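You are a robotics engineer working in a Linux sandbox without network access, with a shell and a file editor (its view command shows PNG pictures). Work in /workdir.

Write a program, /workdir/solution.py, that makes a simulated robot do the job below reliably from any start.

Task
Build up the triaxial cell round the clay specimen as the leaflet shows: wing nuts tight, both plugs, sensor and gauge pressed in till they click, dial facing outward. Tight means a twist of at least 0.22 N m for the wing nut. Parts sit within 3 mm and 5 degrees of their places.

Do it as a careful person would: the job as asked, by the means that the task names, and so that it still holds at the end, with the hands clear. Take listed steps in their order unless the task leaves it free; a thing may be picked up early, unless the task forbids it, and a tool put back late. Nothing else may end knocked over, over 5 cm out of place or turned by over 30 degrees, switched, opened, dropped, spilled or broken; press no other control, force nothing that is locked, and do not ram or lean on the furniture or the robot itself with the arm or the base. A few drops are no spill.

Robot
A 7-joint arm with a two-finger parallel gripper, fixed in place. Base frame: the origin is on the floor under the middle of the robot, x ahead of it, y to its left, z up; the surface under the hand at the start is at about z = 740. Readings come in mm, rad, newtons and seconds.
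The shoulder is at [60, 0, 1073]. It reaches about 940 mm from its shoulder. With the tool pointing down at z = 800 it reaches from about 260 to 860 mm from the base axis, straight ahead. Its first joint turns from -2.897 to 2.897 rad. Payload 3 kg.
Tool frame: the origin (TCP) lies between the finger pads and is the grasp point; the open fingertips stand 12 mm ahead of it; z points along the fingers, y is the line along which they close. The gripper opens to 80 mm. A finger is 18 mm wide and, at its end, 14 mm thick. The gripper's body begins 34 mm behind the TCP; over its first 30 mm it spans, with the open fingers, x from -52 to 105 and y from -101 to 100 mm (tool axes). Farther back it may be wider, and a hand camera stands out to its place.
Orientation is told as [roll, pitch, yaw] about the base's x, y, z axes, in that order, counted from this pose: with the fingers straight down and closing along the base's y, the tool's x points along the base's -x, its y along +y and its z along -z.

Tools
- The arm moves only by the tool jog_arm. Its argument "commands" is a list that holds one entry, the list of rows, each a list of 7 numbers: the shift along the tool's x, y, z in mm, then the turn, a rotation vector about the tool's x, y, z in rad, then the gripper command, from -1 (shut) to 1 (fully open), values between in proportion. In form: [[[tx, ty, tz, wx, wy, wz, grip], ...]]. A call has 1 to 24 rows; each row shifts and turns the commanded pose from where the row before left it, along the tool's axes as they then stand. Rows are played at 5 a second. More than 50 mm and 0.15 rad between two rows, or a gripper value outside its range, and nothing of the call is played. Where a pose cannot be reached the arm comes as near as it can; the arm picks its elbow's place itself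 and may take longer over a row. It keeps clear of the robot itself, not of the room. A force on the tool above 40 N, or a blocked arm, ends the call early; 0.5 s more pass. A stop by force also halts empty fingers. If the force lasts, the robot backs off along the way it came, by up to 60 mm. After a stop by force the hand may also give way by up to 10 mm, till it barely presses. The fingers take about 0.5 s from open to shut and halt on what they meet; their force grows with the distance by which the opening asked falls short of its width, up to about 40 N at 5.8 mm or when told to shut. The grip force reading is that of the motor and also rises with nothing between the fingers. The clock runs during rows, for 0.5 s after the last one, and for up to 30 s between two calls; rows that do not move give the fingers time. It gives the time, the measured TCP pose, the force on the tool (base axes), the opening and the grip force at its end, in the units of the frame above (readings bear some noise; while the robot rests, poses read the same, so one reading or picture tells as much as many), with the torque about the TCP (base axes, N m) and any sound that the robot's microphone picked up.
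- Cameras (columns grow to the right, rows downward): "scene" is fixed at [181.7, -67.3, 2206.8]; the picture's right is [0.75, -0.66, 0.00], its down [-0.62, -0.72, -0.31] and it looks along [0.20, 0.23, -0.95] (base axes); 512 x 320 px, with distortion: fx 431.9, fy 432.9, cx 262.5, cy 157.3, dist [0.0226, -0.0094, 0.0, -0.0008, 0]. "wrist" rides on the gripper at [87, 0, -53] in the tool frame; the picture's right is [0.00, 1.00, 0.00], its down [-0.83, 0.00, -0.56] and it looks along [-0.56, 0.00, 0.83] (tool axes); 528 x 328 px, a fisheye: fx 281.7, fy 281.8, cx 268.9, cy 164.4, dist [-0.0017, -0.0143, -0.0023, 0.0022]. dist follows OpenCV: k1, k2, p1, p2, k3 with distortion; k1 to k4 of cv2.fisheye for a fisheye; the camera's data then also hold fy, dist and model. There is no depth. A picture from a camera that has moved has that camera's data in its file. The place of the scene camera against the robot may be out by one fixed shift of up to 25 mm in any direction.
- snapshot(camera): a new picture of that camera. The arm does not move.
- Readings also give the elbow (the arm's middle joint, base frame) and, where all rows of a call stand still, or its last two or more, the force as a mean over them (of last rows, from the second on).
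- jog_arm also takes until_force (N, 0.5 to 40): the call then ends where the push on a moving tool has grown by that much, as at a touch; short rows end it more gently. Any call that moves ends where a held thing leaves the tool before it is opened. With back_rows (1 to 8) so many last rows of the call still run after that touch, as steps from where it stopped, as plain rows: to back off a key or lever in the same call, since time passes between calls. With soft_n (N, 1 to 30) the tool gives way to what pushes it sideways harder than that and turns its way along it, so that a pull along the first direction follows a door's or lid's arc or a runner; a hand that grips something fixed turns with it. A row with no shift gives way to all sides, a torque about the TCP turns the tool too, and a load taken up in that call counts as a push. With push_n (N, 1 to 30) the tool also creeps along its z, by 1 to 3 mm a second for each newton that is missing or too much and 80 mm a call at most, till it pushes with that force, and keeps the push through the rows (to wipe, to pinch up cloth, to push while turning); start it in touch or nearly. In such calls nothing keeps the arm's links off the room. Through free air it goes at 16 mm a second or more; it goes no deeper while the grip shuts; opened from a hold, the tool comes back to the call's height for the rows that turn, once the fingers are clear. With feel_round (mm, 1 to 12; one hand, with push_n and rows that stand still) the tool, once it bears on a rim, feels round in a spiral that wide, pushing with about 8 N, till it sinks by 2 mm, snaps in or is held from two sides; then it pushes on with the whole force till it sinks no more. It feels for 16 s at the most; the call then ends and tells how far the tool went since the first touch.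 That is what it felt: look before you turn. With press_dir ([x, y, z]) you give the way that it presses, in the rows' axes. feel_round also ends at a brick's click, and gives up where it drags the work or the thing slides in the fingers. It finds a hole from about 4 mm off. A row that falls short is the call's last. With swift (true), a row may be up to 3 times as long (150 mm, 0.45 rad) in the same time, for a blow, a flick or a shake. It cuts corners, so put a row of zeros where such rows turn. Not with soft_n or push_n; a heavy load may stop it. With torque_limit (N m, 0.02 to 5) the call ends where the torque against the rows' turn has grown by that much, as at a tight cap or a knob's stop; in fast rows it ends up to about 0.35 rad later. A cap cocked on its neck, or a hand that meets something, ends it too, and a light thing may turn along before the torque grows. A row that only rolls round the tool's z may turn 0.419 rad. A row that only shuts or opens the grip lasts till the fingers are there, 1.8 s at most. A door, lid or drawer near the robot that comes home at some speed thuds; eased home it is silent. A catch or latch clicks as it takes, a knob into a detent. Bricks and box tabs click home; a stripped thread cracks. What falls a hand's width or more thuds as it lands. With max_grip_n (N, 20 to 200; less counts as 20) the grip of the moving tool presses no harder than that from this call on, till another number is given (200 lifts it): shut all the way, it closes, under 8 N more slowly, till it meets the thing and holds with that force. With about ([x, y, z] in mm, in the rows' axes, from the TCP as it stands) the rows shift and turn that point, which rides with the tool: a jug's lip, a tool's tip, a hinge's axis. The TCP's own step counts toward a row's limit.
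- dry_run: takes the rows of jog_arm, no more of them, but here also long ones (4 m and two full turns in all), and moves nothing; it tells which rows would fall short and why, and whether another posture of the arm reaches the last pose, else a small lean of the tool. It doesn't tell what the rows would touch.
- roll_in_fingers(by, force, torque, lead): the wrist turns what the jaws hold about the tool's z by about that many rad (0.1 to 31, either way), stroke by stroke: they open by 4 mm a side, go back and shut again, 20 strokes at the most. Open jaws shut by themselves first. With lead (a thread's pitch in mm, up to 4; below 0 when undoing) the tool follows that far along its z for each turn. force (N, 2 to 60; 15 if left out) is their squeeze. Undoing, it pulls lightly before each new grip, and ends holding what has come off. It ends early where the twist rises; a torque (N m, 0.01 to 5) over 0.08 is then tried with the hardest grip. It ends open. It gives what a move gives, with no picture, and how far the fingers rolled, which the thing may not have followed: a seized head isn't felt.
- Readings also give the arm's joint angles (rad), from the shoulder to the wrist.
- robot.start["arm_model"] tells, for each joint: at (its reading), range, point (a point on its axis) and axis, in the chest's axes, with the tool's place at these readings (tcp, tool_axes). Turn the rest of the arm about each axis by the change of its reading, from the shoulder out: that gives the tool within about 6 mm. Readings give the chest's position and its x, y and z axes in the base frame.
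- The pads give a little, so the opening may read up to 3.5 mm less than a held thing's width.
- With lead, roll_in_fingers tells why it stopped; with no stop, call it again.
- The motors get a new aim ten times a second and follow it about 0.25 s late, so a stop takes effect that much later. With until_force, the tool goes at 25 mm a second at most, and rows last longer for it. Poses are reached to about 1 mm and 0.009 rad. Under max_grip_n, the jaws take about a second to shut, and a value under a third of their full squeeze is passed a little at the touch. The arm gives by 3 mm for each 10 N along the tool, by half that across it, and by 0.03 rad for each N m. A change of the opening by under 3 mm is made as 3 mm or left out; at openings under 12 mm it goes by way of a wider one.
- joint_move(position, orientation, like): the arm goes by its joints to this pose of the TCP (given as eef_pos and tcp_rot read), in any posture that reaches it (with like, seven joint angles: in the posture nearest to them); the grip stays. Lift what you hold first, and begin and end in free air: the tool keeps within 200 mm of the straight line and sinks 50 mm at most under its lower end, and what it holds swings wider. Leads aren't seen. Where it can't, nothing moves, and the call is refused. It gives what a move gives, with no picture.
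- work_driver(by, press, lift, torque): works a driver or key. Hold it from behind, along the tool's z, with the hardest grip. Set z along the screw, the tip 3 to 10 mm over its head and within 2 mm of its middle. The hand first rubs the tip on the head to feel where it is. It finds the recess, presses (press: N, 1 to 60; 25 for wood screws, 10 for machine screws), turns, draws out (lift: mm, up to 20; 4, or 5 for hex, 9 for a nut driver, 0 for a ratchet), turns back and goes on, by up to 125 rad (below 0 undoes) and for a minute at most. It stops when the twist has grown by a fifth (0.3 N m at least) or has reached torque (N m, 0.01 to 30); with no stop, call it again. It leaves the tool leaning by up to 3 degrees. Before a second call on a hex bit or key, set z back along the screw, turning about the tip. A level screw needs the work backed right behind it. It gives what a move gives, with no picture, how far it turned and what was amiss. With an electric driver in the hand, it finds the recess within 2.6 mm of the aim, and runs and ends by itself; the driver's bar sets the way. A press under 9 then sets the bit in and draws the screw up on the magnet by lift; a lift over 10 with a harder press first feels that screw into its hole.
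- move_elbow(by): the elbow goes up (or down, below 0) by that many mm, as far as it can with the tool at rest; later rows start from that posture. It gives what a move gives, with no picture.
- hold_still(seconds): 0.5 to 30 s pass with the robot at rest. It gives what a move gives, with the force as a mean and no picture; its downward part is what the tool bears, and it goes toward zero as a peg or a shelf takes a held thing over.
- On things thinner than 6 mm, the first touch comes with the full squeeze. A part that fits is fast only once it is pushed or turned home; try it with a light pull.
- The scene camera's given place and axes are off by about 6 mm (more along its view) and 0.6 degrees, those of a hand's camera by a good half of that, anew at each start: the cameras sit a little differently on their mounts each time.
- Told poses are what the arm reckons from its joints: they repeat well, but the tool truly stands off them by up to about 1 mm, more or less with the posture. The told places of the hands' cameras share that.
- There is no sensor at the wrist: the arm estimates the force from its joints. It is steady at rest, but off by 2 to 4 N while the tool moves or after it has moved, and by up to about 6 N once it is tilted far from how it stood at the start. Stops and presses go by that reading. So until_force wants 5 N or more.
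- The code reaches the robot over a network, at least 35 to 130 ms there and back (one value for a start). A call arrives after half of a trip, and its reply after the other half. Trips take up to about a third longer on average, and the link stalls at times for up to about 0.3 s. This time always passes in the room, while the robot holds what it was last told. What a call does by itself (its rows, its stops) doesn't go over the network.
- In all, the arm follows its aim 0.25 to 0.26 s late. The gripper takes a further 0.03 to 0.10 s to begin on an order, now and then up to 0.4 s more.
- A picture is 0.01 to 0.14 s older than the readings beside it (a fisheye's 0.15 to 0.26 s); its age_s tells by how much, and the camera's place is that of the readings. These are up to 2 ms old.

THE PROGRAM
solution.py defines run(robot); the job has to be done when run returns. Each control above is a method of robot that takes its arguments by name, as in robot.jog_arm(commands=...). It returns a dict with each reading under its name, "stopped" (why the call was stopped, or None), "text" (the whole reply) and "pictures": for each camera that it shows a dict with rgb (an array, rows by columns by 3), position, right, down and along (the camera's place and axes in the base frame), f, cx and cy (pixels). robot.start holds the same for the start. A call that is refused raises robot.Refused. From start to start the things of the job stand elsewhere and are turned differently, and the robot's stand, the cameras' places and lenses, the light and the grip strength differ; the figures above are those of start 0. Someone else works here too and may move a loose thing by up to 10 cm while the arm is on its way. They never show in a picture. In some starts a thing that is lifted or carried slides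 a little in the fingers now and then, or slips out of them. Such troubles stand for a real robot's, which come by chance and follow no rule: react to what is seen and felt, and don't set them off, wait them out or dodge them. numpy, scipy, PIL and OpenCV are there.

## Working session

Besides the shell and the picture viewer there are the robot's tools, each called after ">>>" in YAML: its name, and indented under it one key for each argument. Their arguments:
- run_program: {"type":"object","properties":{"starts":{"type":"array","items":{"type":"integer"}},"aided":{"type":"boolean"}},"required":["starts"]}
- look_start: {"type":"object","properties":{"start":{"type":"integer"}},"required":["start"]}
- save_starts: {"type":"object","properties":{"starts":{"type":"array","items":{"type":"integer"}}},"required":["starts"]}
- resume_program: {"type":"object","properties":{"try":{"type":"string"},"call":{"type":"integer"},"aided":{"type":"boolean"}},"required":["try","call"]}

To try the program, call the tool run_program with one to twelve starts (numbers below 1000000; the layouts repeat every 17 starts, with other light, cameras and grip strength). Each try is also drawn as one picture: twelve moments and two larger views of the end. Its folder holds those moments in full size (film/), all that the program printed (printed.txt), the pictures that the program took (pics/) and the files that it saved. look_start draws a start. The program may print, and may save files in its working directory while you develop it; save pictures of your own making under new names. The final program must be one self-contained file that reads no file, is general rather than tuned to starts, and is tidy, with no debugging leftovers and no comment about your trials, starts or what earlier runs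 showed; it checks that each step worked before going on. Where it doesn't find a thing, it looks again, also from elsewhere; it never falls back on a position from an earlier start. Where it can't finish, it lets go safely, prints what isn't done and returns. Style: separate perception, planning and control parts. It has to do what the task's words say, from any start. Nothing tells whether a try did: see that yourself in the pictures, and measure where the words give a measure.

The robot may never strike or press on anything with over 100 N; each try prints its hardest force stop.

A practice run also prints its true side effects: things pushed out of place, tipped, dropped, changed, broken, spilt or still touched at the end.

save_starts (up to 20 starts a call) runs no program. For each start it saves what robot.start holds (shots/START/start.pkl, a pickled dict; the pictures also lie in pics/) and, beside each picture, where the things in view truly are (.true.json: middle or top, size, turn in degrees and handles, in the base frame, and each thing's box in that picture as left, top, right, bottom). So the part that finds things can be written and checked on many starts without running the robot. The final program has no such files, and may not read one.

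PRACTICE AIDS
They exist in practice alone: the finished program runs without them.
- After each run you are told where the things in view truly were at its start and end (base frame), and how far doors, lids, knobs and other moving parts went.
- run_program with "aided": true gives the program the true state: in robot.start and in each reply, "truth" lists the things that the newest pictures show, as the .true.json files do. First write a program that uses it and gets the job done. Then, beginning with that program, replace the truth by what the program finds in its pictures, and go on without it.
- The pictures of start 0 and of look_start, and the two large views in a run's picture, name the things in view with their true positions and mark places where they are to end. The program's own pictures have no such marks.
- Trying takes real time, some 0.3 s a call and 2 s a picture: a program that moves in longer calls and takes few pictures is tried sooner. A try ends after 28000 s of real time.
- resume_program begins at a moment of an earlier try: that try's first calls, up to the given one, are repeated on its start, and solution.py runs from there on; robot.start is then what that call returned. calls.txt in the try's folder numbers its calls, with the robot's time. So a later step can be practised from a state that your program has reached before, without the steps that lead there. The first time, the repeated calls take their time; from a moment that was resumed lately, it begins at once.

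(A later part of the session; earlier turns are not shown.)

```bash
cd /workdir; cat src/s50_holds.py src/s40_arm.py src/s42_route.py; cat dev/hook.py; cat dev/lg.sh
```

```text
# ============================================================================
# Planning, 3: ways to hold each part
# ============================================================================

CLOSING_ALONG_X = turn_z(math.pi / 2) @ FINGERS_DOWN
TIP_ROOM, HUB_TIPS, HUB_TOP = 1.0, 4.0, 12.0

# For each part: the opening on it, the height of the fingertips over its foot, and the height of its axis when it lies.
GRIPS = {"ring": (64.3, 1.2, None), "disc": (38.0, 1.0, None), "specimen": (38.0, 52.0, 19.0), "cap": (38.0, 2.8, 19.0),
         "ball": (14.0, -5.6, None), "wall": (66.3, 129.8, None), "head": (32.0, 20.8, None), "nut": (45.6, 3.0, 9.5),
         "ram": (22.0, 56.0, 11.0), "vent plug": (16.0, 9.5, 8.0), "red plug": (19.0, 14.0, 9.5),
         "sensor": (22.0, 34.0, 11.0), "gauge": (50.0, 39.5, 11.0)}
HELD_FROM_INSIDE = {"ring": 70.0, "wall": 80.0}
GENTLE = {"specimen": 20.0, "ball": 20.0}


class Hold:
    """The tool's pose in a part's frame, and the opening that the fingers have on the part.

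    Only an exact hold fixes the part well enough to put it into something.
    """

    def __init__(self, kind, pose, width, exact, cost):
        self.kind, self.pose, self.width, self.exact, self.cost = kind, pose, width, exact, cost

    def slack(self, spare):
        """The opening that leaves so much room to the part."""
        return self.width - 1.4 * spare if self.kind in HELD_FROM_INSIDE else min(80.0, self.width + spare)

    def takes(self, width):
        """Whether this reading of the opening fits the hold. The pads give a little."""
        return -4 < width - self.width < 2 if self.exact else max(4, self.width - 9) < width < self.width + 4

    def clears(self, shape):
        fingers = shape.distance(apply(self.pose, finger_points(self.slack(6))))
        return fingers.min() > 1 and shape.distance(apply(self.pose, HAND_POINTS)).min() > 3


def tip_drop(lean):
    """How far the lowest corner of a fingertip lies under the TCP."""
    return TIP_AHEAD * abs(math.cos(lean)) + 8.8 * abs(math.sin(lean))


def pinches(kind, centre, lean, width, exact=True, cost=0.0):
    """A pinch along the x of the centre's frame, leaning from its z toward its -y, with the camera on either side."""
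    return [Hold(kind, centre @ turn_x(lean) @ CLOSING_ALONG_X @ turn_z(flip), width, exact, cost) for flip in (0, math.pi)]


def standing_holds(kind):
    width, tips, _ = GRIPS[kind]
    holds = []
    for lean in np.radians((0, 8, 16, 24, 32, 40, 50)[:4 if kind in HELD_FROM_INSIDE else 7]):
        cost = 6 * lean ** 2
        if kind == "nut":
            holds += pinches(kind, shift(z=HUB_TIPS + tip_drop(lean)) @ turn_z(math.pi / 2), lean, 19.0, lean == 0, cost)
        else:
            holds += pinches(kind, shift(z=tips + tip_drop(lean)), lean, width, cost=cost)
    return holds


def over_the_bench(kind, tilt):
    """How far the TCP stays over the axis of a lying part, for the fingertips to clear the bench."""
    return max(0.0, tip_drop(tilt) + TIP_ROOM - GRIPS[kind][2])


def lying_holds(kind, rises=(0.0,)):
    """Holds across a part that lies with its -y upward."""
    width, tips, _ = GRIPS[kind]
    holds = []
    for tilt, rise in itertools.product(np.radians((-50, -40, -30, -15, 0, 15, 30, 40, 50)), rises):
        lean, cost = math.pi / 2 + tilt, 1.0 + 2.5 * rise + abs(tilt)
        above = shift(y=-over_the_bench(kind, tilt) - rise)
        if kind == "gauge":
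            for about in np.radians(range(-90, 90, 30)):
                holds += pinches(kind, above @ shift(z=53.6) @ turn_y(about), lean, width, cost=cost + 3 * abs(about))
        elif kind == "nut":
            holds += pinches(kind, above @ shift(z=18), lean, width, False, cost)
        else:
            holds += pinches(kind, above @ shift(z=tips + tip_drop(lean)), lean, width, cost=cost)
    return holds


@functools.cache
def makeshift_holds(kind):
    """Rough holds from all sides of a lying part, for want of room: wherever the pads would bear against each other."""
    shape, holds = SHAPES[kind], []
    skin = cloud(shape.hull, 1.0)
    for about, tilt in itertools.product(np.radians(range(0, 180, 15)), np.radians(range(-45, 46, 15))):
        for side in np.arange(-5, 6) * max(4.0, shape.size / 6):
            centre = shift(0, -over_the_bench(kind, tilt), shape.middle[2]) @ turn_y(about) @ shift(z=side)
            points = apply(inverse(centre @ turn_x(math.pi / 2 + tilt) @ CLOSING_ALONG_X), skin)
            narrow, met, wide = (points[(np.abs(points[:, 0]) < 9 + more) & (points[:, 2] < TIP_AHEAD + more)] for more in (-2, 0, 2))
            if len(narrow) < 50:
                continue
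            low, high = met[:, 1].min(), met[:, 1].max()
            left, right = met[met[:, 1] < low + 0.3, ::2], met[met[:, 1] > high - 0.3, ::2]
            skew = np.linalg.norm(left[:, None] - right, axis=2).min() / (high - low)
            steep = np.ptp(wide[:, 1]) - np.ptp(narrow[:, 1])
            if skew < 0.4 and steep < 3.2 and 6 < high - low < 72:
                cost = 4 + 15 * skew + 2 * steep + abs(tilt) + 0.1 * abs(side)
                holds += pinches(kind, centre @ shift(-(low + high) / 2), math.pi / 2 + tilt, round(high - low), False, cost)
    return holds


def spun(holds, change, exact=True):
    return [Hold(hold.kind, change @ hold.pose, hold.width, hold.exact and exact, hold.cost) for hold in holds]


def levelled(part):
    """The pose that a lying part would have if it did not lean on anything, turned about where it is pinched."""
    up = part.pose[:3, 1] * np.sign(part.pose[2, 1])
    pivot = frame(apply(part.pose, (0, 0, 53.6 if part.kind == "gauge" else 17.5)))
    pose = pivot @ turn(unit(np.cross(up, UP)) * angle_between(up, UP)) @ inverse(pivot) @ part.pose
    floor = part.bottom if part.bottom > TABLE_Z + 4 else TABLE_Z
    return raised(pose, floor + GRIPS[part.kind][2] - pose[2, 3])


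def levelling(nut):
    """Poses in which the fingers press on both wings of a lying nut, beside its hub."""
    wings = levelled(nut) @ turn_z(math.pi * (nut.pose[2, 1] > 0)) @ shift(0, -2.1 - TIP_AHEAD, 3)
    return [hold.pose for hold in pinches(nut.kind, wings, math.pi / 2, 0)]


def holds_for(part):
    """The usual holds for the part and the makeshift ones, as far as only the fingers' pads meet it."""
    kind, usual, makeshift = part.kind, standing_holds(part.kind), []
    if GRIPS[kind][2]:
        usual += lying_holds(kind, (0.0, 2.5, 5.0) if part.leaning and kind == "gauge" else (0.0,))
        makeshift += [] if part.upright else makeshift_holds(kind)
    if kind in ("nut", "gauge"):
        usual, makeshift = usual + spun(usual, turn_z(math.pi)), makeshift + spun(makeshift, turn_z(math.pi))
        if part.leaning:
            level = inverse(part.pose) @ levelled(part)
            usual += spun(lying_holds(kind), level, False) + spun(lying_holds(kind), level @ turn_z(math.pi), False)
            makeshift = spun(makeshift, level)
    if kind == "head":
        usual = [hold for angle in np.radians(range(0, 360, 15)) for hold in spun(usual, turn_z(angle))]
    return [hold for hold in usual if hold.clears(part.shape)], makeshift
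# ============================================================================
# Planning, 1: the arm's kinematics and the room it needs
# ============================================================================

EASY_POSTURE = np.array([0.0, 0.15, 0.0, 2.05, 0.0, 0.95, 0.0])


def stacked(places, axes):
    poses = np.tile(np.eye(4), (len(places), 1, 1))
    poses[:, :3, 3], poses[:, :3, :3] = places, axes
    return poses


def lifted(poses, heights):
    return stacked(poses[:, :3, 3] + np.outer(heights, UP), poses[:, :3, :3])


class Kinematics:
    """Forward and inverse kinematics, for many joint sets at once, from the model that the robot tells."""

    def __init__(self, start):
        model = start["arm_model"]
        self.low, self.high = np.array(model["range"]).T
        points = np.array(model["point"] + [model["tcp"]]) + start["chest position"]
        axes, tool = unit(model["axis"]), np.array(model["tool_axes"]).T
        for k, angle in enumerate(model["at"]):
            back = turn(-angle * axes[k])[:3, :3]
            points[k + 1:] = (points[k + 1:] - points[k]) @ back.T + points[k]
            axes[k + 1:], tool = axes[k + 1:] @ back.T, back @ tool
        self.shoulder, self.steps, self.axes = points[0], np.diff(points, axis=0), axes
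        self.tool = Rotation.from_matrix(tool).as_matrix()
        self.spins = [np.cross(np.eye(3), axis) for axis in axes]

    def links(self, q):
        """For each joint its place and the axes of the link after it, and the place of the TCP."""
        place, axes = np.tile(self.shoulder, (len(q), 1)), np.eye(3)
        places, frames = [], []
        for k, spin in enumerate(self.spins):
            sin, cos = np.sin(q[:, k])[:, None, None], np.cos(q[:, k])[:, None, None]
            axes = axes @ (np.eye(3) + sin * spin + (1 - cos) * (spin @ spin))
            places.append(place)
            frames.append(axes)
            place = place + axes @ self.steps[k]
        return places, frames, place

    def forward(self, q):
        _, frames, tcp = self.links(np.atleast_2d(q))
        return stacked(tcp, frames[-1] @ self.tool)

    def wrist_frames(self, q):
        """The frames of the forearm and of the wrist, both at the sixth joint."""
        places, frames, _ = self.links(q)
        return [stacked(places[5], frames[k]) for k in (4, 5)]

    def azimuth(self, place):
        return heading(np.asarray(place) - self.shoulder)

    def radius(self, place):
        return float(np.linalg.norm((np.asarray(place) - self.shoulder)[:2]))

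    def around(self, azimuth, radius, z):
        return np.r_[self.shoulder[:2] + radius * np.array([math.cos(azimuth), math.sin(azimuth)]), z]

    def first_guesses(self, poses):
        wrist = poses[:, :3, 3] - 200 * poses[:, :3, 2] - self.shoulder
        q = np.tile(EASY_POSTURE, (len(poses), 1))
        q[:, 0] = np.arctan2(wrist[:, 1], wrist[:, 0])
        yaw = np.arctan2(-poses[:, 1, 0] - poses[:, 0, 1], poses[:, 1, 1] - poses[:, 0, 0])
        middle = (self.low[6] + self.high[6]) / 2
        q[:, 6] = np.clip(middle + wrap(q[:, 0] - yaw - middle), self.low[6] + 0.1, self.high[6] - 0.1)
        return q

    def reach(self, poses):
        """Joint angles with the elbow up, and how much room is left: below 0 the pose is out of reach."""
        poses = np.asarray(poses)
        guesses = self.first_guesses(poses)
        q, room = guesses.copy(), np.full(len(poses), -1.0)
        near = np.linalg.norm(poses[:, :3, 3] - 207 * poses[:, :3, 2] - self.shoulder, axis=1) < 810
        for twist in (0.0, -1.4, 1.4):
            open_ = np.flatnonzero(near & (room < 0.15))
            if len(open_):
                found, left = self.solve(poses[open_], guesses[open_] + twist * np.array([0, 0, 0, 0, 1, 0, -0.8]))
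                better = left > room[open_]
                q[open_[better]], room[open_[better]] = found[better], left[better]
        return q, room

    def solve(self, poses, seeds, rounds=30, elbow_pull=0.3):
        poses = np.asarray(poses)
        q = np.array(np.broadcast_to(seeds, (len(poses), 7)), float)
        for step in range(rounds):
            places, frames, tcp = self.links(q)
            twist = Rotation.from_matrix(poses[:, :3, :3] @ np.swapaxes(frames[-1] @ self.tool, 1, 2)).as_rotvec()
            miss = np.c_[(poses[:, :3, 3] - tcp) / 400, twist]
            axes = np.stack([axes @ axis for axes, axis in zip(frames, self.axes)], 1)
            J = np.swapaxes(np.concatenate([np.cross(axes, tcp[:, None] - np.stack(places, 1)) / 400, axes], 2), 1, 2)
            wish = np.clip(self.low + 0.3 - q, 0, None) - np.clip(q - self.high + 0.3, 0, None)
            wish[:, 2] -= elbow_pull * q[:, 2]
            wish *= step < rounds - 6
            pull = np.linalg.solve(J @ np.swapaxes(J, 1, 2) + 1e-3 * np.eye(6), miss[..., None] - J @ wish[..., None])
            move = wish + (np.swapaxes(J, 1, 2) @ pull)[..., 0]
            q = np.clip(q + move / np.maximum(1, np.abs(move).max(1, keepdims=True) / 0.4), self.low, self.high)
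        room = np.minimum(np.minimum(q - self.low, self.high - q).min(1) - 0.04, q[:, 3] - 0.6)
        return q, np.where(np.abs(miss).max(1) < 2e-3, room, -1.0)


class Space:
    """The bench as a map of heights, one cell a millimetre. Where the hand has room, it can also rise freely."""

    MARGINS = (1, 2, 4, 7, 12, 20)
    EXTREMES = np.array([(110.0, 0, -70), (0, 104, -60), (0, -104, -60), (0, 0, 0), (-53, 0, -70), (0, 0, -200)])

    def __init__(self, kinematics, things, headroom=80.0, perch=0.0):
        """On its way the hand stays over the headroom, and leaves room for a perch of this height on tall things."""
        self.kinematics, self.headroom = kinematics, headroom
        points = np.vstack([apply(thing.pose, thing.shape.skin) for thing in things] + [[(500, 0, TABLE_Z)]])
        self.corner = np.floor(points[:, :2].min(0)) - 30
        cells = np.rint(points[:, :2] - self.corner).astype(int)
        heights = np.zeros(cells.max(0) + 30, np.float32)
        np.maximum.at(heights, (cells[:, 0], cells[:, 1]), (points[:, 2] - TABLE_Z).astype(np.float32))
        heights = cv2.morphologyEx(heights, cv2.MORPH_CLOSE, np.ones((5, 5), np.uint8))
        self.maps, grown = {}, 0
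        for margin in self.MARGINS:
            self.maps[margin] = heights = cv2.dilate(heights, disk(margin - grown))
            grown = margin
        heights += np.float32(perch) * (heights > 100)

    def lack(self, poses, points, margin, least=0.0):
        """How far each pose must rise for its points to stand over everything within the margin of them."""
        heights, lacks = self.maps[margin], []
        for chunk in np.array_split(np.asarray(poses, np.float32).reshape(-1, 4, 4), 1 + len(poses) // 100):
            x, y, z = np.swapaxes(chunk[:, :3, :3] @ points.T.astype(np.float32) + chunk[:, :3, 3:], 0, 1)
            rows = np.clip(x - np.float32(self.corner[0] - 0.5), 0, heights.shape[0] - 1).astype(np.intp)
            columns = np.clip(y - np.float32(self.corner[1] - 0.5), 0, heights.shape[1] - 1).astype(np.intp)
            lacks.append((np.maximum(heights[rows, columns], least) - z).max(1, initial=-np.inf) + TABLE_Z)
        return np.concatenate(lacks)

    def arm_lack(self, q):
        forearm, wrist = self.kinematics.wrist_frames(q)
        return np.maximum(self.lack(forearm, FOREARM_POINTS, 12), self.lack(wrist, WRIST_POINTS, 12))

    def crowds_robot(self, poses):
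        offsets = (poses[:, :2, :3] @ self.EXTREMES.T + poses[:, :2, 3:]) - self.kinematics.shoulder[:2, None]
        return np.linalg.norm(offsets, axis=1).min(1) < 190

    def grade(self, poses, fingers):
        """From 0, where the hand would touch something, to 4, where it has ample room."""
        grades, left = np.zeros(len(poses), int), np.flatnonzero(~self.crowds_robot(poses))
        for grade, (near, far) in enumerate(((1, 4), (2, 4), (4, 7), (7, 12)), 1):
            left = left[self.lack(poses[left], fingers, near) < 0.0]
            left = left[self.lack(poses[left], HAND_POINTS, far) < -1.5 * grade]
            grades[left] = grade
        return grades

    def cruise_lack(self, poses, carried):
        """How far the poses must rise for the hand to travel safely. The points of fingers and load are carried."""
        return np.maximum(0, self.lack(poses, np.vstack([HAND_POINTS, carried]), 20, self.headroom) + 15)
# ============================================================================
# Planning, 2: ways through the air, and places to look from
# ============================================================================

def upper_hull(values):
    """The least concave run of values that nowhere lies under these."""
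    corners = [0]
    while corners[-1] < len(values) - 1:
        last = corners[-1]
        slopes = (values[last + 1:] - values[last]) / np.arange(1, len(values) - last)
        corners.append(last + 1 + int(slopes.argmax()))
    return np.interp(np.arange(len(values)), corners, values[corners])


def routes(space, joints, start, goal, carried):
    """Ways from the start up, over everything on the bench and down to the goal: the most direct one first."""
    kinematics = space.kinematics
    ends = [q[0] for q, room in (kinematics.reach([goal]), kinematics.solve([goal], joints, 40)) if room[0] > -0.5]
    for end, pull in itertools.product(ends, (0.0, 0.4, 0.8)):
        count = 3 + int(max(np.abs(end - joints).max() / 0.07, gap(start, goal)[0] / 15) + 20 * pull)
        shares = np.linspace(0, 1, count)[:, None]
        q = joints + shares * (end - joints)
        q[:, 1:6] += pull * np.sin(math.pi * shares) * (EASY_POSTURE[1:6] - q[:, 1:6])
        poses = kinematics.forward(q)
        poses[0], poses[-1] = start, goal
        heights = upper_hull(poses[:, 2, 3] + np.maximum(space.cruise_lack(poses, carried), space.arm_lack(q) + 20))
        poses = lifted(poses, heights - poses[:, 2, 3])
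        if kinematics.solve(poses, q)[1].min() > -0.2 and not space.crowds_robot(poses[2:-2]).any():
            yield [*poses, goal]


def ring_of_views(kinematics, azimuths, radius, lean):
    """High views that sweep over the bench, clear of anything that may stand on it."""
    return [tool_pose(kinematics.around(azimuth, radius, TABLE_Z + 290), azimuth, lean)
            for azimuth in azimuths if abs(azimuth) < math.radians(101)]


def close_view(space, spot, side=0.0):
    """A low view down on the spot, or None. The camera is on the robot's side of it, or that much to one side."""
    kinematics = space.kinematics
    azimuth, radius = kinematics.azimuth(spot), kinematics.radius(spot)
    place = kinematics.around(azimuth, np.clip(radius, 330, 760), spot[2] + 110)
    lean = float(np.clip((radius - 730) / 350, 0, 0.5))
    swings = np.array([0, -0.5, 0.5, -1.0, 1.0])
    poses = np.array([tool_pose(place, azimuth, lean) @ turn_z(side + swing) for swing in swings])
    rises = space.cruise_lack(poses, finger_points(80))
    poses = lifted(poses, rises)
    fine = (kinematics.reach(poses)[1] > 0.05) & ~space.crowds_robot(poses)
    return poses[np.where(fine, rises + 25 * np.abs(swings), np.inf).argmin()] if fine.any() else None


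def easiest(space, poses, opening):
    """Of these tool poses, the one that leaves fingers, hand and arm the most room just over it, and leans the least."""
    poses = np.array(poses)
    q, room = space.kinematics.reach(poses)
    grades = space.grade(lifted(poses, np.full(len(poses), 3.0)), finger_points(opening))
    return poses[np.argmax(2 * np.sqrt(grades) + 10 * np.minimum(room, 0.4) - 5 * (space.arm_lack(q) > -5) - 8 * poses[:, 2, 2])]


def touching(point):
    """Poses in which the shut fingers touch a point from above: with their ends, or leaning, with an edge."""
    return [frame(point) @ turn_z(angle) @ turn_y(lean) @ FINGERS_DOWN @ shift(8.8 * np.sign(lean), 0, -TIP_AHEAD)
            for angle in np.radians(range(0, 360, 30)) for lean in (0, -0.3, 0.3, -0.6, 0.6)]


def tour(spots, start, apart=85.0):
    """A few places such that each spot is near one of them, in an order that makes a short way."""
    spots, stops = np.array(spots), []
    while len(spots):
        near = np.linalg.norm(spots[:, None, :2] - spots[:, :2], axis=2) < apart
        group = near[near.sum(1).argmax()]
        stops.append(spots[group].mean(0))
        spots = spots[~group]
    ordered = [start]
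    while stops:
        ordered.append(stops.pop(int(np.argmin([np.linalg.norm(stop - ordered[-1]) for stop in stops]))))
    return ordered[1:]
# ---- development only: logging and checkpoints
import pickle,json,os,time,traceback
np.set_printoptions(precision=1,suppress=True,linewidth=200)
CFG=json.load(open('/workdir/dev/cfg.json'))
NAMES={'cell base':'base','red sealing ring':'ring','porous disc':'disc','clay specimen':'specimen','brass loading cap':'cap','steel ball':'ball','clear cell wall':'wall','blue cell head':'head','loading ram':'ram','wing nut':'nut','yellow vent plug':'vent plug','blue pressure sensor':'sensor','pressure gauge':'gauge','red blanking plug':'red plug','ball holder':'holder','ribbed parts board':'tray'}
LOG=open('log.txt','w'); STATE=dict(calls=0,truth=[],pics=0,job=None)
def log(*a): print(f"[{STATE['calls']}]",*a,file=LOG,flush=True)
class Spy:
    def __init__(s,r): s.r=r; s.start=r.start; s.Refused=r.Refused
    def __getattr__(s,n):
        def f(**k):
            STATE['calls']+=1; r=getattr(s.r,n)(**k)
            if n=='snapshot': STATE['truth']=r.get('truth',[]); STATE['pics']+=1
            elif n!='dry_run' and not STATE.get('quiet'):
                if r['time_s']>CFG.get('cap',4200) and not STATE.get('capped'): STATE['capped']=1; raise KeyError('time cap')
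                extra=[l for l in r['text'].split('\n') if l and not l.startswith(('time_s','eef','tcp_','force','moment','width','gripper_f','joint','elbow','chest','mean f','mean m')) and 'stops so far' not in l]
                extra=[e.split('; the commanded pose')[0].replace('the force on the tool changed by as much as was asked','touch')[:200].replace('stopped: the twist at the wrist rose to the torque asked for','TORQUE').replace('fingers rolled: ','') for e in extra]
                if extra and not (len(extra)==1 and extra[0].endswith('touch') and k.get('until_force',0)<9) or len(k)>1 and 'max_grip_n' not in k and 'until_force' not in k and ('torque_limit' not in k or CFG.get('strokes')): log('  ',n[:4],*[f'{a}={b}' for a,b in k.items() if a not in('lead','force','commands','press_dir','position','orientation','like')],np.array(r['eef_pos']),'F',r['force'],*(('M',r['moment'][2],'yaw',r['tcp_rot'][2]) if n[:4]=='roll' or 'torque_limit' in k else ()),'w',r['width'],extra)
            return r
        return f
def err(t):
    c=[x for x in STATE['truth'] if NAMES.get(x['name'])==t.kind]
    if not c: return ''
    x=min(c,key=lambda x:np.linalg.norm(x['centre']-t.middle)); return f"TB {x['centre']-t.middle} t{x['tilt']} y{x['yaw']:.0f}"
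def wrap_method(cls,name,before=None,after=None):
    old=getattr(cls,name)
    def new(s,*a,**k):
        if before: before(s,*a,**k)
        try: r=old(s,*a,**k)
        except Trouble as e:
            if not hasattr(e,'said'): e.said=1; log('TROUBLE',name,e); str(e)!='forced' and print(STATE['calls'],str(e)[-24:],end='; ')
            raise
        if after: after(s,r,*a,**k)
        return r
    setattr(cls,name,new)
tl=lambda T:round(math.degrees(math.acos(max(-1,min(1,-T[2,2])))))
def _c0(s,t,p,*a): STATE['was']=t.pose
wrap_method(Bench,'confirm',_c0,lambda s,r,t,p,*a:log('confirm',t.kind,round(r,2),'moved',t.pose[:3,3]-STATE['was'][:3,3],round(gap(t.pose,STATE['was'])[1],3),err(t)))
wrap_method(Fitter,'pick',lambda s,p,t:log('PICK',p.kind,p.middle,'cost',round(t.cost),'tilt',tl(t.start@t.hold.pose),tl(t.end@t.hold.pose),'->',t.stand.way,t.stand.host and t.stand.host.kind,'w',t.hold.width,t.hold.exact,t.start_opening),lambda s,r,p,t:log('picked',r,s.arm.width))
wrap_method(Fitter,'place'); wrap_method(Fitter,'put_back',lambda s,*a:log('PUT BACK')); wrap_method(Job,'set_aside',lambda s,p:log('ASIDE',p.kind),lambda s,r,p:log('aside',r)); wrap_method(Scout,'look_round',lambda s,p:log('LOOK ROUND',p))
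wrap_method(Fitter,'lower',None,lambda s,r,*a,**k:log('L',round(r,1),(s.arm.pose-a[0])[:2,3]))
wrap_method(Scout,'seek',lambda s,k:log('SEEK',k),lambda s,r,k:log('found',r.middle,r.merit,err(r)))
def _look(s,p):
    if CFG.get('save'): pickle.dump(dict(rgb=p.rgb,tool=p.tool,opening=p.opening,load=p.load and (p.load.kind,p.load.pose),things=[(t.kind,t.pose,t.fitted) for t in s.bench.things if t is not s.arm.load],truth=STATE['truth'],mount=s.bench.camera.mount,grey=s.bench.camera.grey),open(f"look{STATE['calls']:04d}.pkl",'wb'))
wrap_method(Scout,'look',None,_look)
_fit_load=fit_load
def fit_load(p,tk):
    n=p.load; f=_fit_load(p,tk); d=inverse(p.tool)@f.pose@inverse(n.pose)@p.tool
    log('in hand',f.kind,*(() if f is n else ('SLID',d[:3,3],round(math.degrees(turn_vector(d)[1]),1),'nominal',err(n),'fit')),err(f)); return f
def checkpoint(s,name):
    b=s.bench; idx=lambda t:None if t is None else b.things.index(t)
    d=dict(things=[{k:v for k,v in vars(t).items() if k!='shape'} for t in b.things],foot=[(t.kind,t.pose) for t in b.footprint],cam=vars(b.camera),seats=[idx(x.part) for x in s.seats],aim=s.arm.aim,opening=s.arm.opening,kin=vars(s.kinematics),last=b.traces,tight=s.tight)
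    pickle.dump(d,open(f"cp{STATE['calls']}.pkl",'wb')); log('CHECKPOINT',name,'t',s.arm.reading['time_s'],'cpu',round(time.process_time()))
wrap_method(Scout,'survey',None,lambda s,r:(log('survey missing',s.bench.missing(),' '.join(f'{t.kind[:4]}{t.merit:.2f}' for t in s.bench.things)),checkpoint(s,'survey')))
wrap_method(Job,'fit',None,lambda s,r,seat:checkpoint(s,seat.name))
wrap_method(Fitter,'tighten_nut',None,lambda s,r,n:log('TIGHT',r))
wrap_method(Fitter,'run_down',None,lambda s,r,n:log('RUN DOWN',r,round(n.pose[2,3]-s.bench.one('head').pose[2,3]-HEAD_TOP,2)))
wrap_method(Fitter,'caught',None,lambda s,r:log('caught',r))
wrap_method(Job,'sits',None,lambda s,r,seat,p,sl:log('SITS',r,(p.pose-seat.pose(s.bench))[:3,3]))
_levelling=levelling
def levelling(n): log('LEVEL',n.middle,n.pose[2,:3]); return _levelling(n)
wrap_method(Job,'tighten',None,lambda s,r:checkpoint(s,'tight'))
NUM=int(os.getcwd().split('start')[-1]) if 'start' in os.getcwd().split('/')[-1] else 0
DROPS=1000<=NUM<2000; RNG=np.random.default_rng(NUM); DROPPED={}
def _arm_drop(s,p,t):
    STATE['drop']=None
    if DROPS and DROPPED.get(p.kind,0)<CFG.get('most',{}).get(p.kind,1) and RNG.random()<CFG.get('chance',0.6):
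        way=np.linalg.norm((t.end-t.start)[:2,3])+100+max(0,t.end[2,3]-800); STATE['drop']=RNG.uniform(30,way)
wrap_method(Fitter,'pick',_arm_drop)
_jog=Arm.jog
def jog(s,steps,**k):
    if s.load and STATE.get('drop') is not None and not k:
        d=np.cumsum([np.linalg.norm(x[:3,3]) for x in steps])
        if d[-1]>STATE['drop']:
            i=int(np.searchsorted(d,STATE['drop'])); STATE['drop']=None; kind=s.load.kind; DROPPED[kind]=DROPPED.get(kind,0)+1
            rows=s.rows(steps[:i+1]); s.opening=float(np.clip(s.width+(-14 if kind in HELD_FROM_INSIDE else 12),0,80)); rows+=s.rows(steps[i+1:i+3]+[LEVEL]*3)
            if len(rows)>24: s.call('jog_arm',commands=[rows[:-24][:24]])
            s.call('jog_arm',commands=[rows[-24:]]); s.aim=s.pose; log('FORCED DROP',kind,s.pose[:3,3]); print('D',kind,end=' ')
            raise Slipped('forced')
        STATE['drop']-=d[-1]
    return _jog(s,steps,**k)
Arm.jog=jog
def drop_job(job):
    if not job.bench.things: job.survey()
    job.run_down=lambda nut:job.sight_nut(nut) or job.rise() or True
    skip=()
    for seat in job.seats:
        if seat.part or seat.kind in skip: continue
        if seat.kind in('wall','head'): job.clear_the_way()
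        try: job.fit(seat)
        except Trouble as e:
            print('FAILED',seat.name,end='; '); log('FAILED',seat.name,e); job.withdraw()
            skip+=('disc','specimen','cap','ball','ram') if seat.kind in('disc','specimen','cap','ball') else ('head','nut','vent plug','ram') if seat.kind in('wall','head') else ()
wrap_method(Bench,'adopt',None,lambda s,r,k,p,c:log('adopt',k,c,r and (r.middle,round(r.merit,2),r.pose[2,:3].round(2).tolist(),err(r)),err(Thing(k,frame(c)@frame(-SHAPES[k].middle))) if not r else ''))
def restore(robot,path):
    d=pickle.load(open(path,'rb')); st=pickle.load(open('/workdir/shots/0/start.pkl','rb'))
    real=robot.start; robot.start=st; job=Job(robot); robot.start=real
    job.arm.reading=robot.hold_still(seconds=0.5); job.arm.aim,job.arm.opening=d['aim'],d['opening']
    b=job.bench; vars(b.camera).update(d['cam']); vars(job.kinematics).update(d['kin']); b.traces=d['last']; job.tight=d['tight']
    for x in d['things']: t=Thing(x['kind'],x['pose']); vars(t).update(x); b.things.append(t)
    b.footprint=[Thing(*x) for x in d['foot']]
    for seat,k in zip(job.seats,d['seats']): seat.part=None if k is None else b.things[k]
    STATE['calls']=int(os.path.basename(path)[2:-4])+1
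    return job
def run(robot):
    robot=Spy(robot)
    job=restore(robot,'/workdir/runs/'+CFG['resume']) if CFG.get('resume') else Job(robot)
    if CFG.get('only'): job.seats=[s for s in job.seats if s.kind in CFG['only'] or s.part]
    try: experiment(job) if 'experiment' in globals() else drop_job(job) if DROPS else job.build()
    except Exception as e: print(repr(e) if isinstance(e,Trouble) or STATE.get('capped') else traceback.format_exc()[-500:])
    job.withdraw(); print('undone',job.undone()[:1],end=' ')
    print('calls',STATE['calls'],'pics',STATE['pics'],'cpu',round(time.process_time()),'mb',__import__('resource').getrusage(0).ru_maxrss//1024,'t',job.arm.reading['time_s'])
# lg.sh run [from] [to] [start]: compact log (V=regex of lines to leave out)
f=$(ls -d /workdir/runs/$(printf %03d $1)_*${4:-}| head -1)/log.txt
awk -v a=${2:-0} -v b=${3:-99999} '{ if (match($0,/^\[[0-9]+\]/)) {n=substr($0,2,RLENGTH-2)+0} if (n>=a && n<=b) print }' $f | sed "s/  */ /g; s/\[ /[/g; s/'//g" | grep -v "${V:-zzzz}" | cut -c1-${W:-190} | awk '{ if ($2=="L") printf " | L%s %s%s", $3,$4,$5; else printf "\n%s", $0 } END {print ""}' | head -${N:-70}
```

```bash
cd /workdir; sed -n 98,122p src/s62_scout.py; cat src/s60_control.py; cat dev/lib.py | head -80
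```

```text
        centre = bench.one("base").pose[:3, 3]
        bench.find(bench.missing(), pictures, centre, 700)
        small = [thing for thing in bench.things if thing.kind not in FURNISHINGS]
        spots = [np.r_[thing.middle[:2], TABLE_Z] for thing in small]
        pictures += self.look_at(spots)
        bench.calibrate_by_all(fingers, pictures)
        bench.things = [thing for thing in bench.things if thing.kind in FURNISHINGS]
        bench.find(bench.missing(), pictures, centre, 700)
        bench.footprint = [Thing(thing.kind, thing.pose) for thing in bench.things]

    def seek(self, kind):
        """Looks for a missing thing: round the places where one was lost, and then all over the bench."""
        bench = self.bench
        self.arm.set_fingers(80)
        grid = np.mgrid[-60:1000:130, -1000:1000:130, TABLE_Z:TABLE_Z + 1].reshape(3, -1).T
        rounds = [(place + 75 * circle(4), place, 190) for lost, place in bench.traces[::-1] if lost == kind][:3]
        for spots, centre, reach in rounds + [(grid[outside(bench.footprint, grid) < 130], self.kinematics.shoulder, 950)]:
            pictures = self.look_at([spot for spot in spots if 240 < self.kinematics.radius(spot) < 950])
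            suspects = [thing.middle for merit, thing in bench.suspects(kind, pictures, centre, reach) if merit > 0.03]
            for spot in [spot for k, spot in enumerate(suspects) if all(math.dist(spot, other) > 25 for other in suspects[:k])][:3]:
                close = [picture for side in (-0.9, 0.0, 0.9) for picture in self.look_at([spot], side)]
                if thing := bench.adopt(kind, close, spot):
                    return thing
        raise Trouble(f"the {kind} is nowhere to be seen")

# ============================================================================
# Control, 1: moving the hand and working the fingers
# ============================================================================

class Trouble(Exception):
    """A step did not go as meant."""


class Unreachable(Trouble):
    """The arm cannot get to a pose."""


class Missing(Trouble):
    """A thing is not where it was thought to be."""


class Slipped(Trouble):
    """What the fingers held has left them."""


class Arm:
    """Turns wishes about the tool's pose into calls on the robot, and keeps the last reading."""

    def __init__(self, robot):
        self.robot, self.reading = robot, robot.start
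        self.aim, self.opening, self.heard, self.load = self.pose, 80.0, "", None

    @property
    def pose(self):
        return pose_of(self.reading)

    @property
    def joints(self):
        return np.array(self.reading["joint angles"])

    @property
    def width(self):
        return self.reading["width"]

    @property
    def clicked(self):
        """Whether a push fit has been heard to go home, and not to come out again."""
        return max(self.heard.rfind("snap"), self.heard.rfind("click")) > self.heard.rfind("pop")

    def call(self, name, **arguments):
        self.reading = getattr(self.robot, name)(**arguments)
        self.heard += self.reading["text"]
        return self.reading

    def rows(self, steps):
        return [[*map(float, step[:3, 3]), *map(float, turn_vector(step)), self.opening / 40 - 1] for step in steps]

    def can_follow(self, poses):
        """Asks the robot whether it would reach all these poses, one after the other."""
        poses = [self.aim, poses[0], *poses[1:-2:1 + len(poses) // 20], *poses[-2:]]
        try:
            reply = self.robot.dry_run(commands=[self.rows(inverse(a) @ b for a, b in zip(poses, poses[1:]))])
        except self.robot.Refused:
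            return False
        return "would fall short" not in reply

    def take_posture(self, pose, joints):
        try:
            self.call("joint_move", position=pose[:3, 3].tolist(), orientation=orientation_of(pose).tolist(),
                      like=joints.tolist())
        except self.robot.Refused as refusal:
            raise Unreachable("the arm has no posture for that pose") from refusal
        self.aim = self.pose

    def jog(self, steps, **options):
        """Plays relative steps, each a frame in the tool's axes. Tells whether something stopped them."""
        rows, stopped = self.rows(steps), False
        for first in range(0, len(rows), 24):
            reading = self.call("jog_arm", commands=[rows[first:first + 24]], **options)
            stopped = bool(reading["stopped"]) or "out of reach" in reading["text"]
            if stopped:
                break
        self._track(functools.reduce(np.matmul, steps, self.aim), stopped)
        if self.load and "left the tool" in self.reading["text"]:
            raise Slipped("the part slipped out of the fingers")
        return stopped

    def _track(self, end, stopped):
        """Reckons where the commanded pose lies now. The readings scatter about it, so they only draw it along."""
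        measured = self.pose
        if stopped:
            way = unit(end[:3, 3] - self.aim[:3, 3])
            end = frame(self.aim[:3, 3] + way * (way @ (measured[:3, 3] - self.aim[:3, 3])), end[:3, :3])
        distance, angle = gap(end, measured)
        self.aim = frame(between(end, measured, 1.0 if distance > 1.5 else 0.2)[:3, 3],
                         between(end, measured, 1.0 if angle > 0.012 else 0.1)[:3, :3])

    def follow(self, goals, pace=45.0, **options):
        """Goes through the poses in straight lines, gently at both ends. Tells whether something stopped it."""
        corners = [self.aim] + list(goals)
        lengths = [max(distance, 330 * angle, 1e-3) for distance, angle in map(gap, corners, corners[1:])]
        marks = np.cumsum([0] + lengths)
        done, stride, poses = 0.0, min(pace, 8.0), corners[:1]
        while done < marks[-1] - 1e-6:
            left = marks[-1] - done
            stride = min(pace, 1.6 * stride, max(6.0, 0.6 * left))
            done = min(marks[-1], done + stride)
            k = min(len(lengths), int(np.searchsorted(marks, done - 1e-9))) - 1
            poses.append(between(corners[k], corners[k + 1], (done - marks[k]) / lengths[k]))
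        return self.jog([inverse(a) @ b for a, b in zip(poses, poses[1:])], **options)

    def move(self, *goals, pace=45.0):
        """A move through free air, which must arrive."""
        stopped = self.follow(goals, pace)
        distance, angle = gap(self.pose, goals[-1])
        if stopped or distance > 8 or angle > 0.05:
            raise Trouble("the arm did not arrive")

    def feel(self, goal, force=5.0, pace=3.0):
        """Goes toward the goal till the tool meets something. Tells whether it did."""
        return self.follow([goal], pace, until_force=force)

    def roll(self, angle, opening, pace=0.41, **options):
        """Sets the fingers and then rolls the tool about its z. Gives how far it got."""
        count, start, self.opening = math.ceil(abs(angle) / pace), self.pose, opening
        if not self.jog([LEVEL] + [turn_z(angle / count)] * count, **options):
            return angle
        return angle / 2 + wrap(heading((inverse(start) @ self.pose)[:3, 0]) - angle / 2)

    def rest(self, seconds=0.5):
        return self.call("hold_still", seconds=seconds)

    def set_fingers(self, opening, force=200.0):
        self.opening = float(np.clip(opening, 0, 80))
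        self.jog([np.eye(4)] * 3, max_grip_n=force)
        return self.width
import glob,pickle,sys,time,os
for f in sorted(glob.glob('/workdir/src/s*.py')): exec(compile(open(f).read(),f,'exec'))
sys.path.insert(0,'/workdir/dev')
from sheet import sheet
np.set_printoptions(precision=2,suppress=True,linewidth=170)
def survey_of(n):
    shots,truth,start=pickle.load(open(glob.glob(f'/workdir/runs/*_start{n}/survey.pkl')[0],'rb'))
    cam=Camera(start['pictures']['wrist'],pose_of(start))
    return cam,{k:Picture(cam,d['rgb'],pose_of(l),l['width']) for k,l,d in shots},truth,start
NAMES={'cell base':'base','red sealing ring':'ring','porous disc':'disc','clay specimen':'specimen','brass loading cap':'cap','steel ball':'ball','clear cell wall':'wall','blue cell head':'head','loading ram':'ram','wing nut':'nut','yellow vent plug':'vent plug','blue pressure sensor':'sensor','pressure gauge':'gauge','red blanking plug':'red plug','ball holder':'holder','ribbed parts board':'tray'}
def true_things(truth):
    out=[]
    for t in truth:
        k=NAMES.get(t['name'])
        if k is None: continue
        c=np.array(t['centre']); y=math.radians(t['yaw']); sh=SHAPES[k]
        if t['tilt']>45: R=turn_z(y if k in('nut','gauge') else y-math.pi/2)@turn_x(math.pi/2)
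        else: R=turn_z(y)
        T=frame(c)@R@frame(-sh.middle)
        if any(o.kind==k and np.linalg.norm(o.middle-c)<5 for o in out): continue
        out.append(Thing(k,T))
    return out
STARTS=[n for n in range(51,68) if n!=64]
def crop(p,things,centre,half=30,scale=4,others=(),gain=1.3):
    c=p.project(np.array(centre)[None])[0]; M=np.array([[scale,0,scale*(half-c[0])],[0,scale,scale*(half-c[1])]])
    im=cv2.warpAffine(np.clip(p.rgb[:,:,::-1]*gain,0,255).astype(np.uint8),M,(int(2*half*scale),)*2,flags=cv2.INTER_CUBIC)
    for t in things:
        o=Outline(p,t,others)
        for u,v in o.pixels@M[:,:2].T+M[:,2]: cv2.circle(im,(int(round(u)),int(round(v))),0,(0,255,0),-1)
    return im
def label(im,s): cv2.putText(im,s,(3,12),0,0.42,(0,255,255),1); return im
def tour_of(n):
    d=pickle.load(open(sorted(glob.glob(f'/workdir/runs/*_start{n}/tour.pkl'))[-1],'rb'))
    cam=Camera(d['start']['pictures']['wrist'],pose_of(d['start'])); cam.mount,cam.grey=d['mount'],d['grey']
    b=Bench(cam); b.things=[Thing(*x) for x in d['things']]
    return b,[Picture(cam,*x) for x in d['pictures']],[Picture(cam,*x) for x in d['fingers']],d['start']
def truth_of(n):
    if n==64:
        L=[('cell base',397,402,837,-46),('red sealing ring',159,434,759,0),('porous disc',33,480,760,0),('porous disc',74,538,760,0),('clay specimen',645,231,778,0),('brass loading cap',215,289,750,0),('steel ball',327,153,747,0),('clear cell wall',272,554,812,0),('blue cell head',175,784,763,-82),('loading ram',486,299,778,0),('wing nut',609,279,749,-92),('wing nut',453,90,749,-3),('wing nut',527,107,749,-14),('wing nut',609,-49,749,-88),('yellow vent plug',361,119,748,-42),('blue pressure sensor',563,36,751,164),('pressure gauge',725,66,751,5)]
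        return true_things([dict(name=a,centre=(x,y,z),yaw=w,tilt=90*any(k in a for k in('nut','plug','sensor','gauge'))) for a,x,y,z,w in L])
    return true_things(pickle.load(open(glob.glob(f'/workdir/runs/*_start{n}/survey.pkl')[0],'rb'))[1])
def miss(t,T):
    c=[o for o in T if o.kind==t.kind]
    if not c: return None
    o=min(c,key=lambda o:np.linalg.norm((o.middle-t.middle)[:2]))
    ang=gap(o.pose,t.pose)[1] if t.kind in('head','base') else angle_between(o.pose[:3,2],t.pose[:3,2])
    return np.linalg.norm((o.middle-t.middle)[:2]),math.degrees(ang)
FAILS=[(51,'nut',821),(51,'red plug',657),(52,'nut',840),(52,'sensor',702),(53,'nut',423),(54,'gauge',733),(57,'nut',749),(58,'nut',708),(59,'nut',735),(60,'nut',567),(62,'nut',616),(62,'nut',511),(65,'nut',800),(65,'red plug',738),(65,'gauge',886),(65,'sensor',868),(66,'vent plug',659),(67,'nut',478)]
def scene(n,kind,r):
    b,P,F,start=tour_of(n); T=truth_of(n); kin=Kinematics(start)
    K=[Thing(*x) for x in pickle.load(open(f'/workdir/dev/found{n}.pkl','rb'))]
    if n in(62,66): K=[k for k in K if k.kind!='nut']+[t for t in T if t.kind=='nut']
    K=[k for k in K if k.kind!='ball']+[t for t in T if t.kind=='ball']
    b.things=K; b.footprint=[Thing(t.kind,t.pose) for t in K]
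    for seat in leaflet_seats():
        part=[t for t in b.all(seat.kind) if not t.fitted][0]
        if part.kind==kind and abs(kin.radius(part.middle)-r)<2: return b,kin,part,seat
        part.pose=seat.pose(b); part.fitted=True
def describe(t,kin):
    a,b=t.start@t.hold.pose,t.end@t.hold.pose
    tl=lambda T:round(math.degrees(math.acos(-T[2,2])))
    w={'set':'T','slide':'R'}.get(t.stand.way) if t.stand.host is None or t.stand.host.kind=='rack' else 'G'
    return f"{w}{tl(a)}/{tl(b)}"+('n' if abs(t.start_opening-t.hold.width)<9 or abs(t.end_opening-t.hold.width)<9 else '')
START0=pickle.load(open('/workdir/shots/0/start.pkl','rb'))
def look_of(run,call):
    d=pickle.load(open(glob.glob(f'/workdir/runs/{run:03d}_*/look{call:04d}.pkl')[0] if isinstance(run,int) else f'/workdir/runs/{run}/look{call:04d}.pkl','rb'))
    cam=Camera(START0['pictures']['wrist'],pose_of(START0)); cam.mount,cam.grey=d['mount'],d['grey']
    p=Picture(cam,d['rgb'],d['tool'],d['opening'],d['load'] and Thing(*d['load']))
    b=Bench(cam)
    for k,T,f in d['things']: t=Thing(k,T); t.fitted=f; b.things.append(t)
    p.truth=d['truth']
    return b,p
def grid(ims,cols,path='/workdir/dev/out.png'):
    h,w=max(i.shape[0] for i in ims),max(i.shape[1] for i in ims)
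    G=np.zeros((h*((len(ims)+cols-1)//cols),w*cols,3),np.uint8)
    for k,i in enumerate(ims): G[k//cols*h:k//cols*h+i.shape[0],k%cols*w:k%cols*w+i.shape[1]]=i
    cv2.imwrite(path,G)
def job_of(path):
    d=pickle.load(open('/workdir/runs/'+path,'rb'))
    class R: start=START0
```

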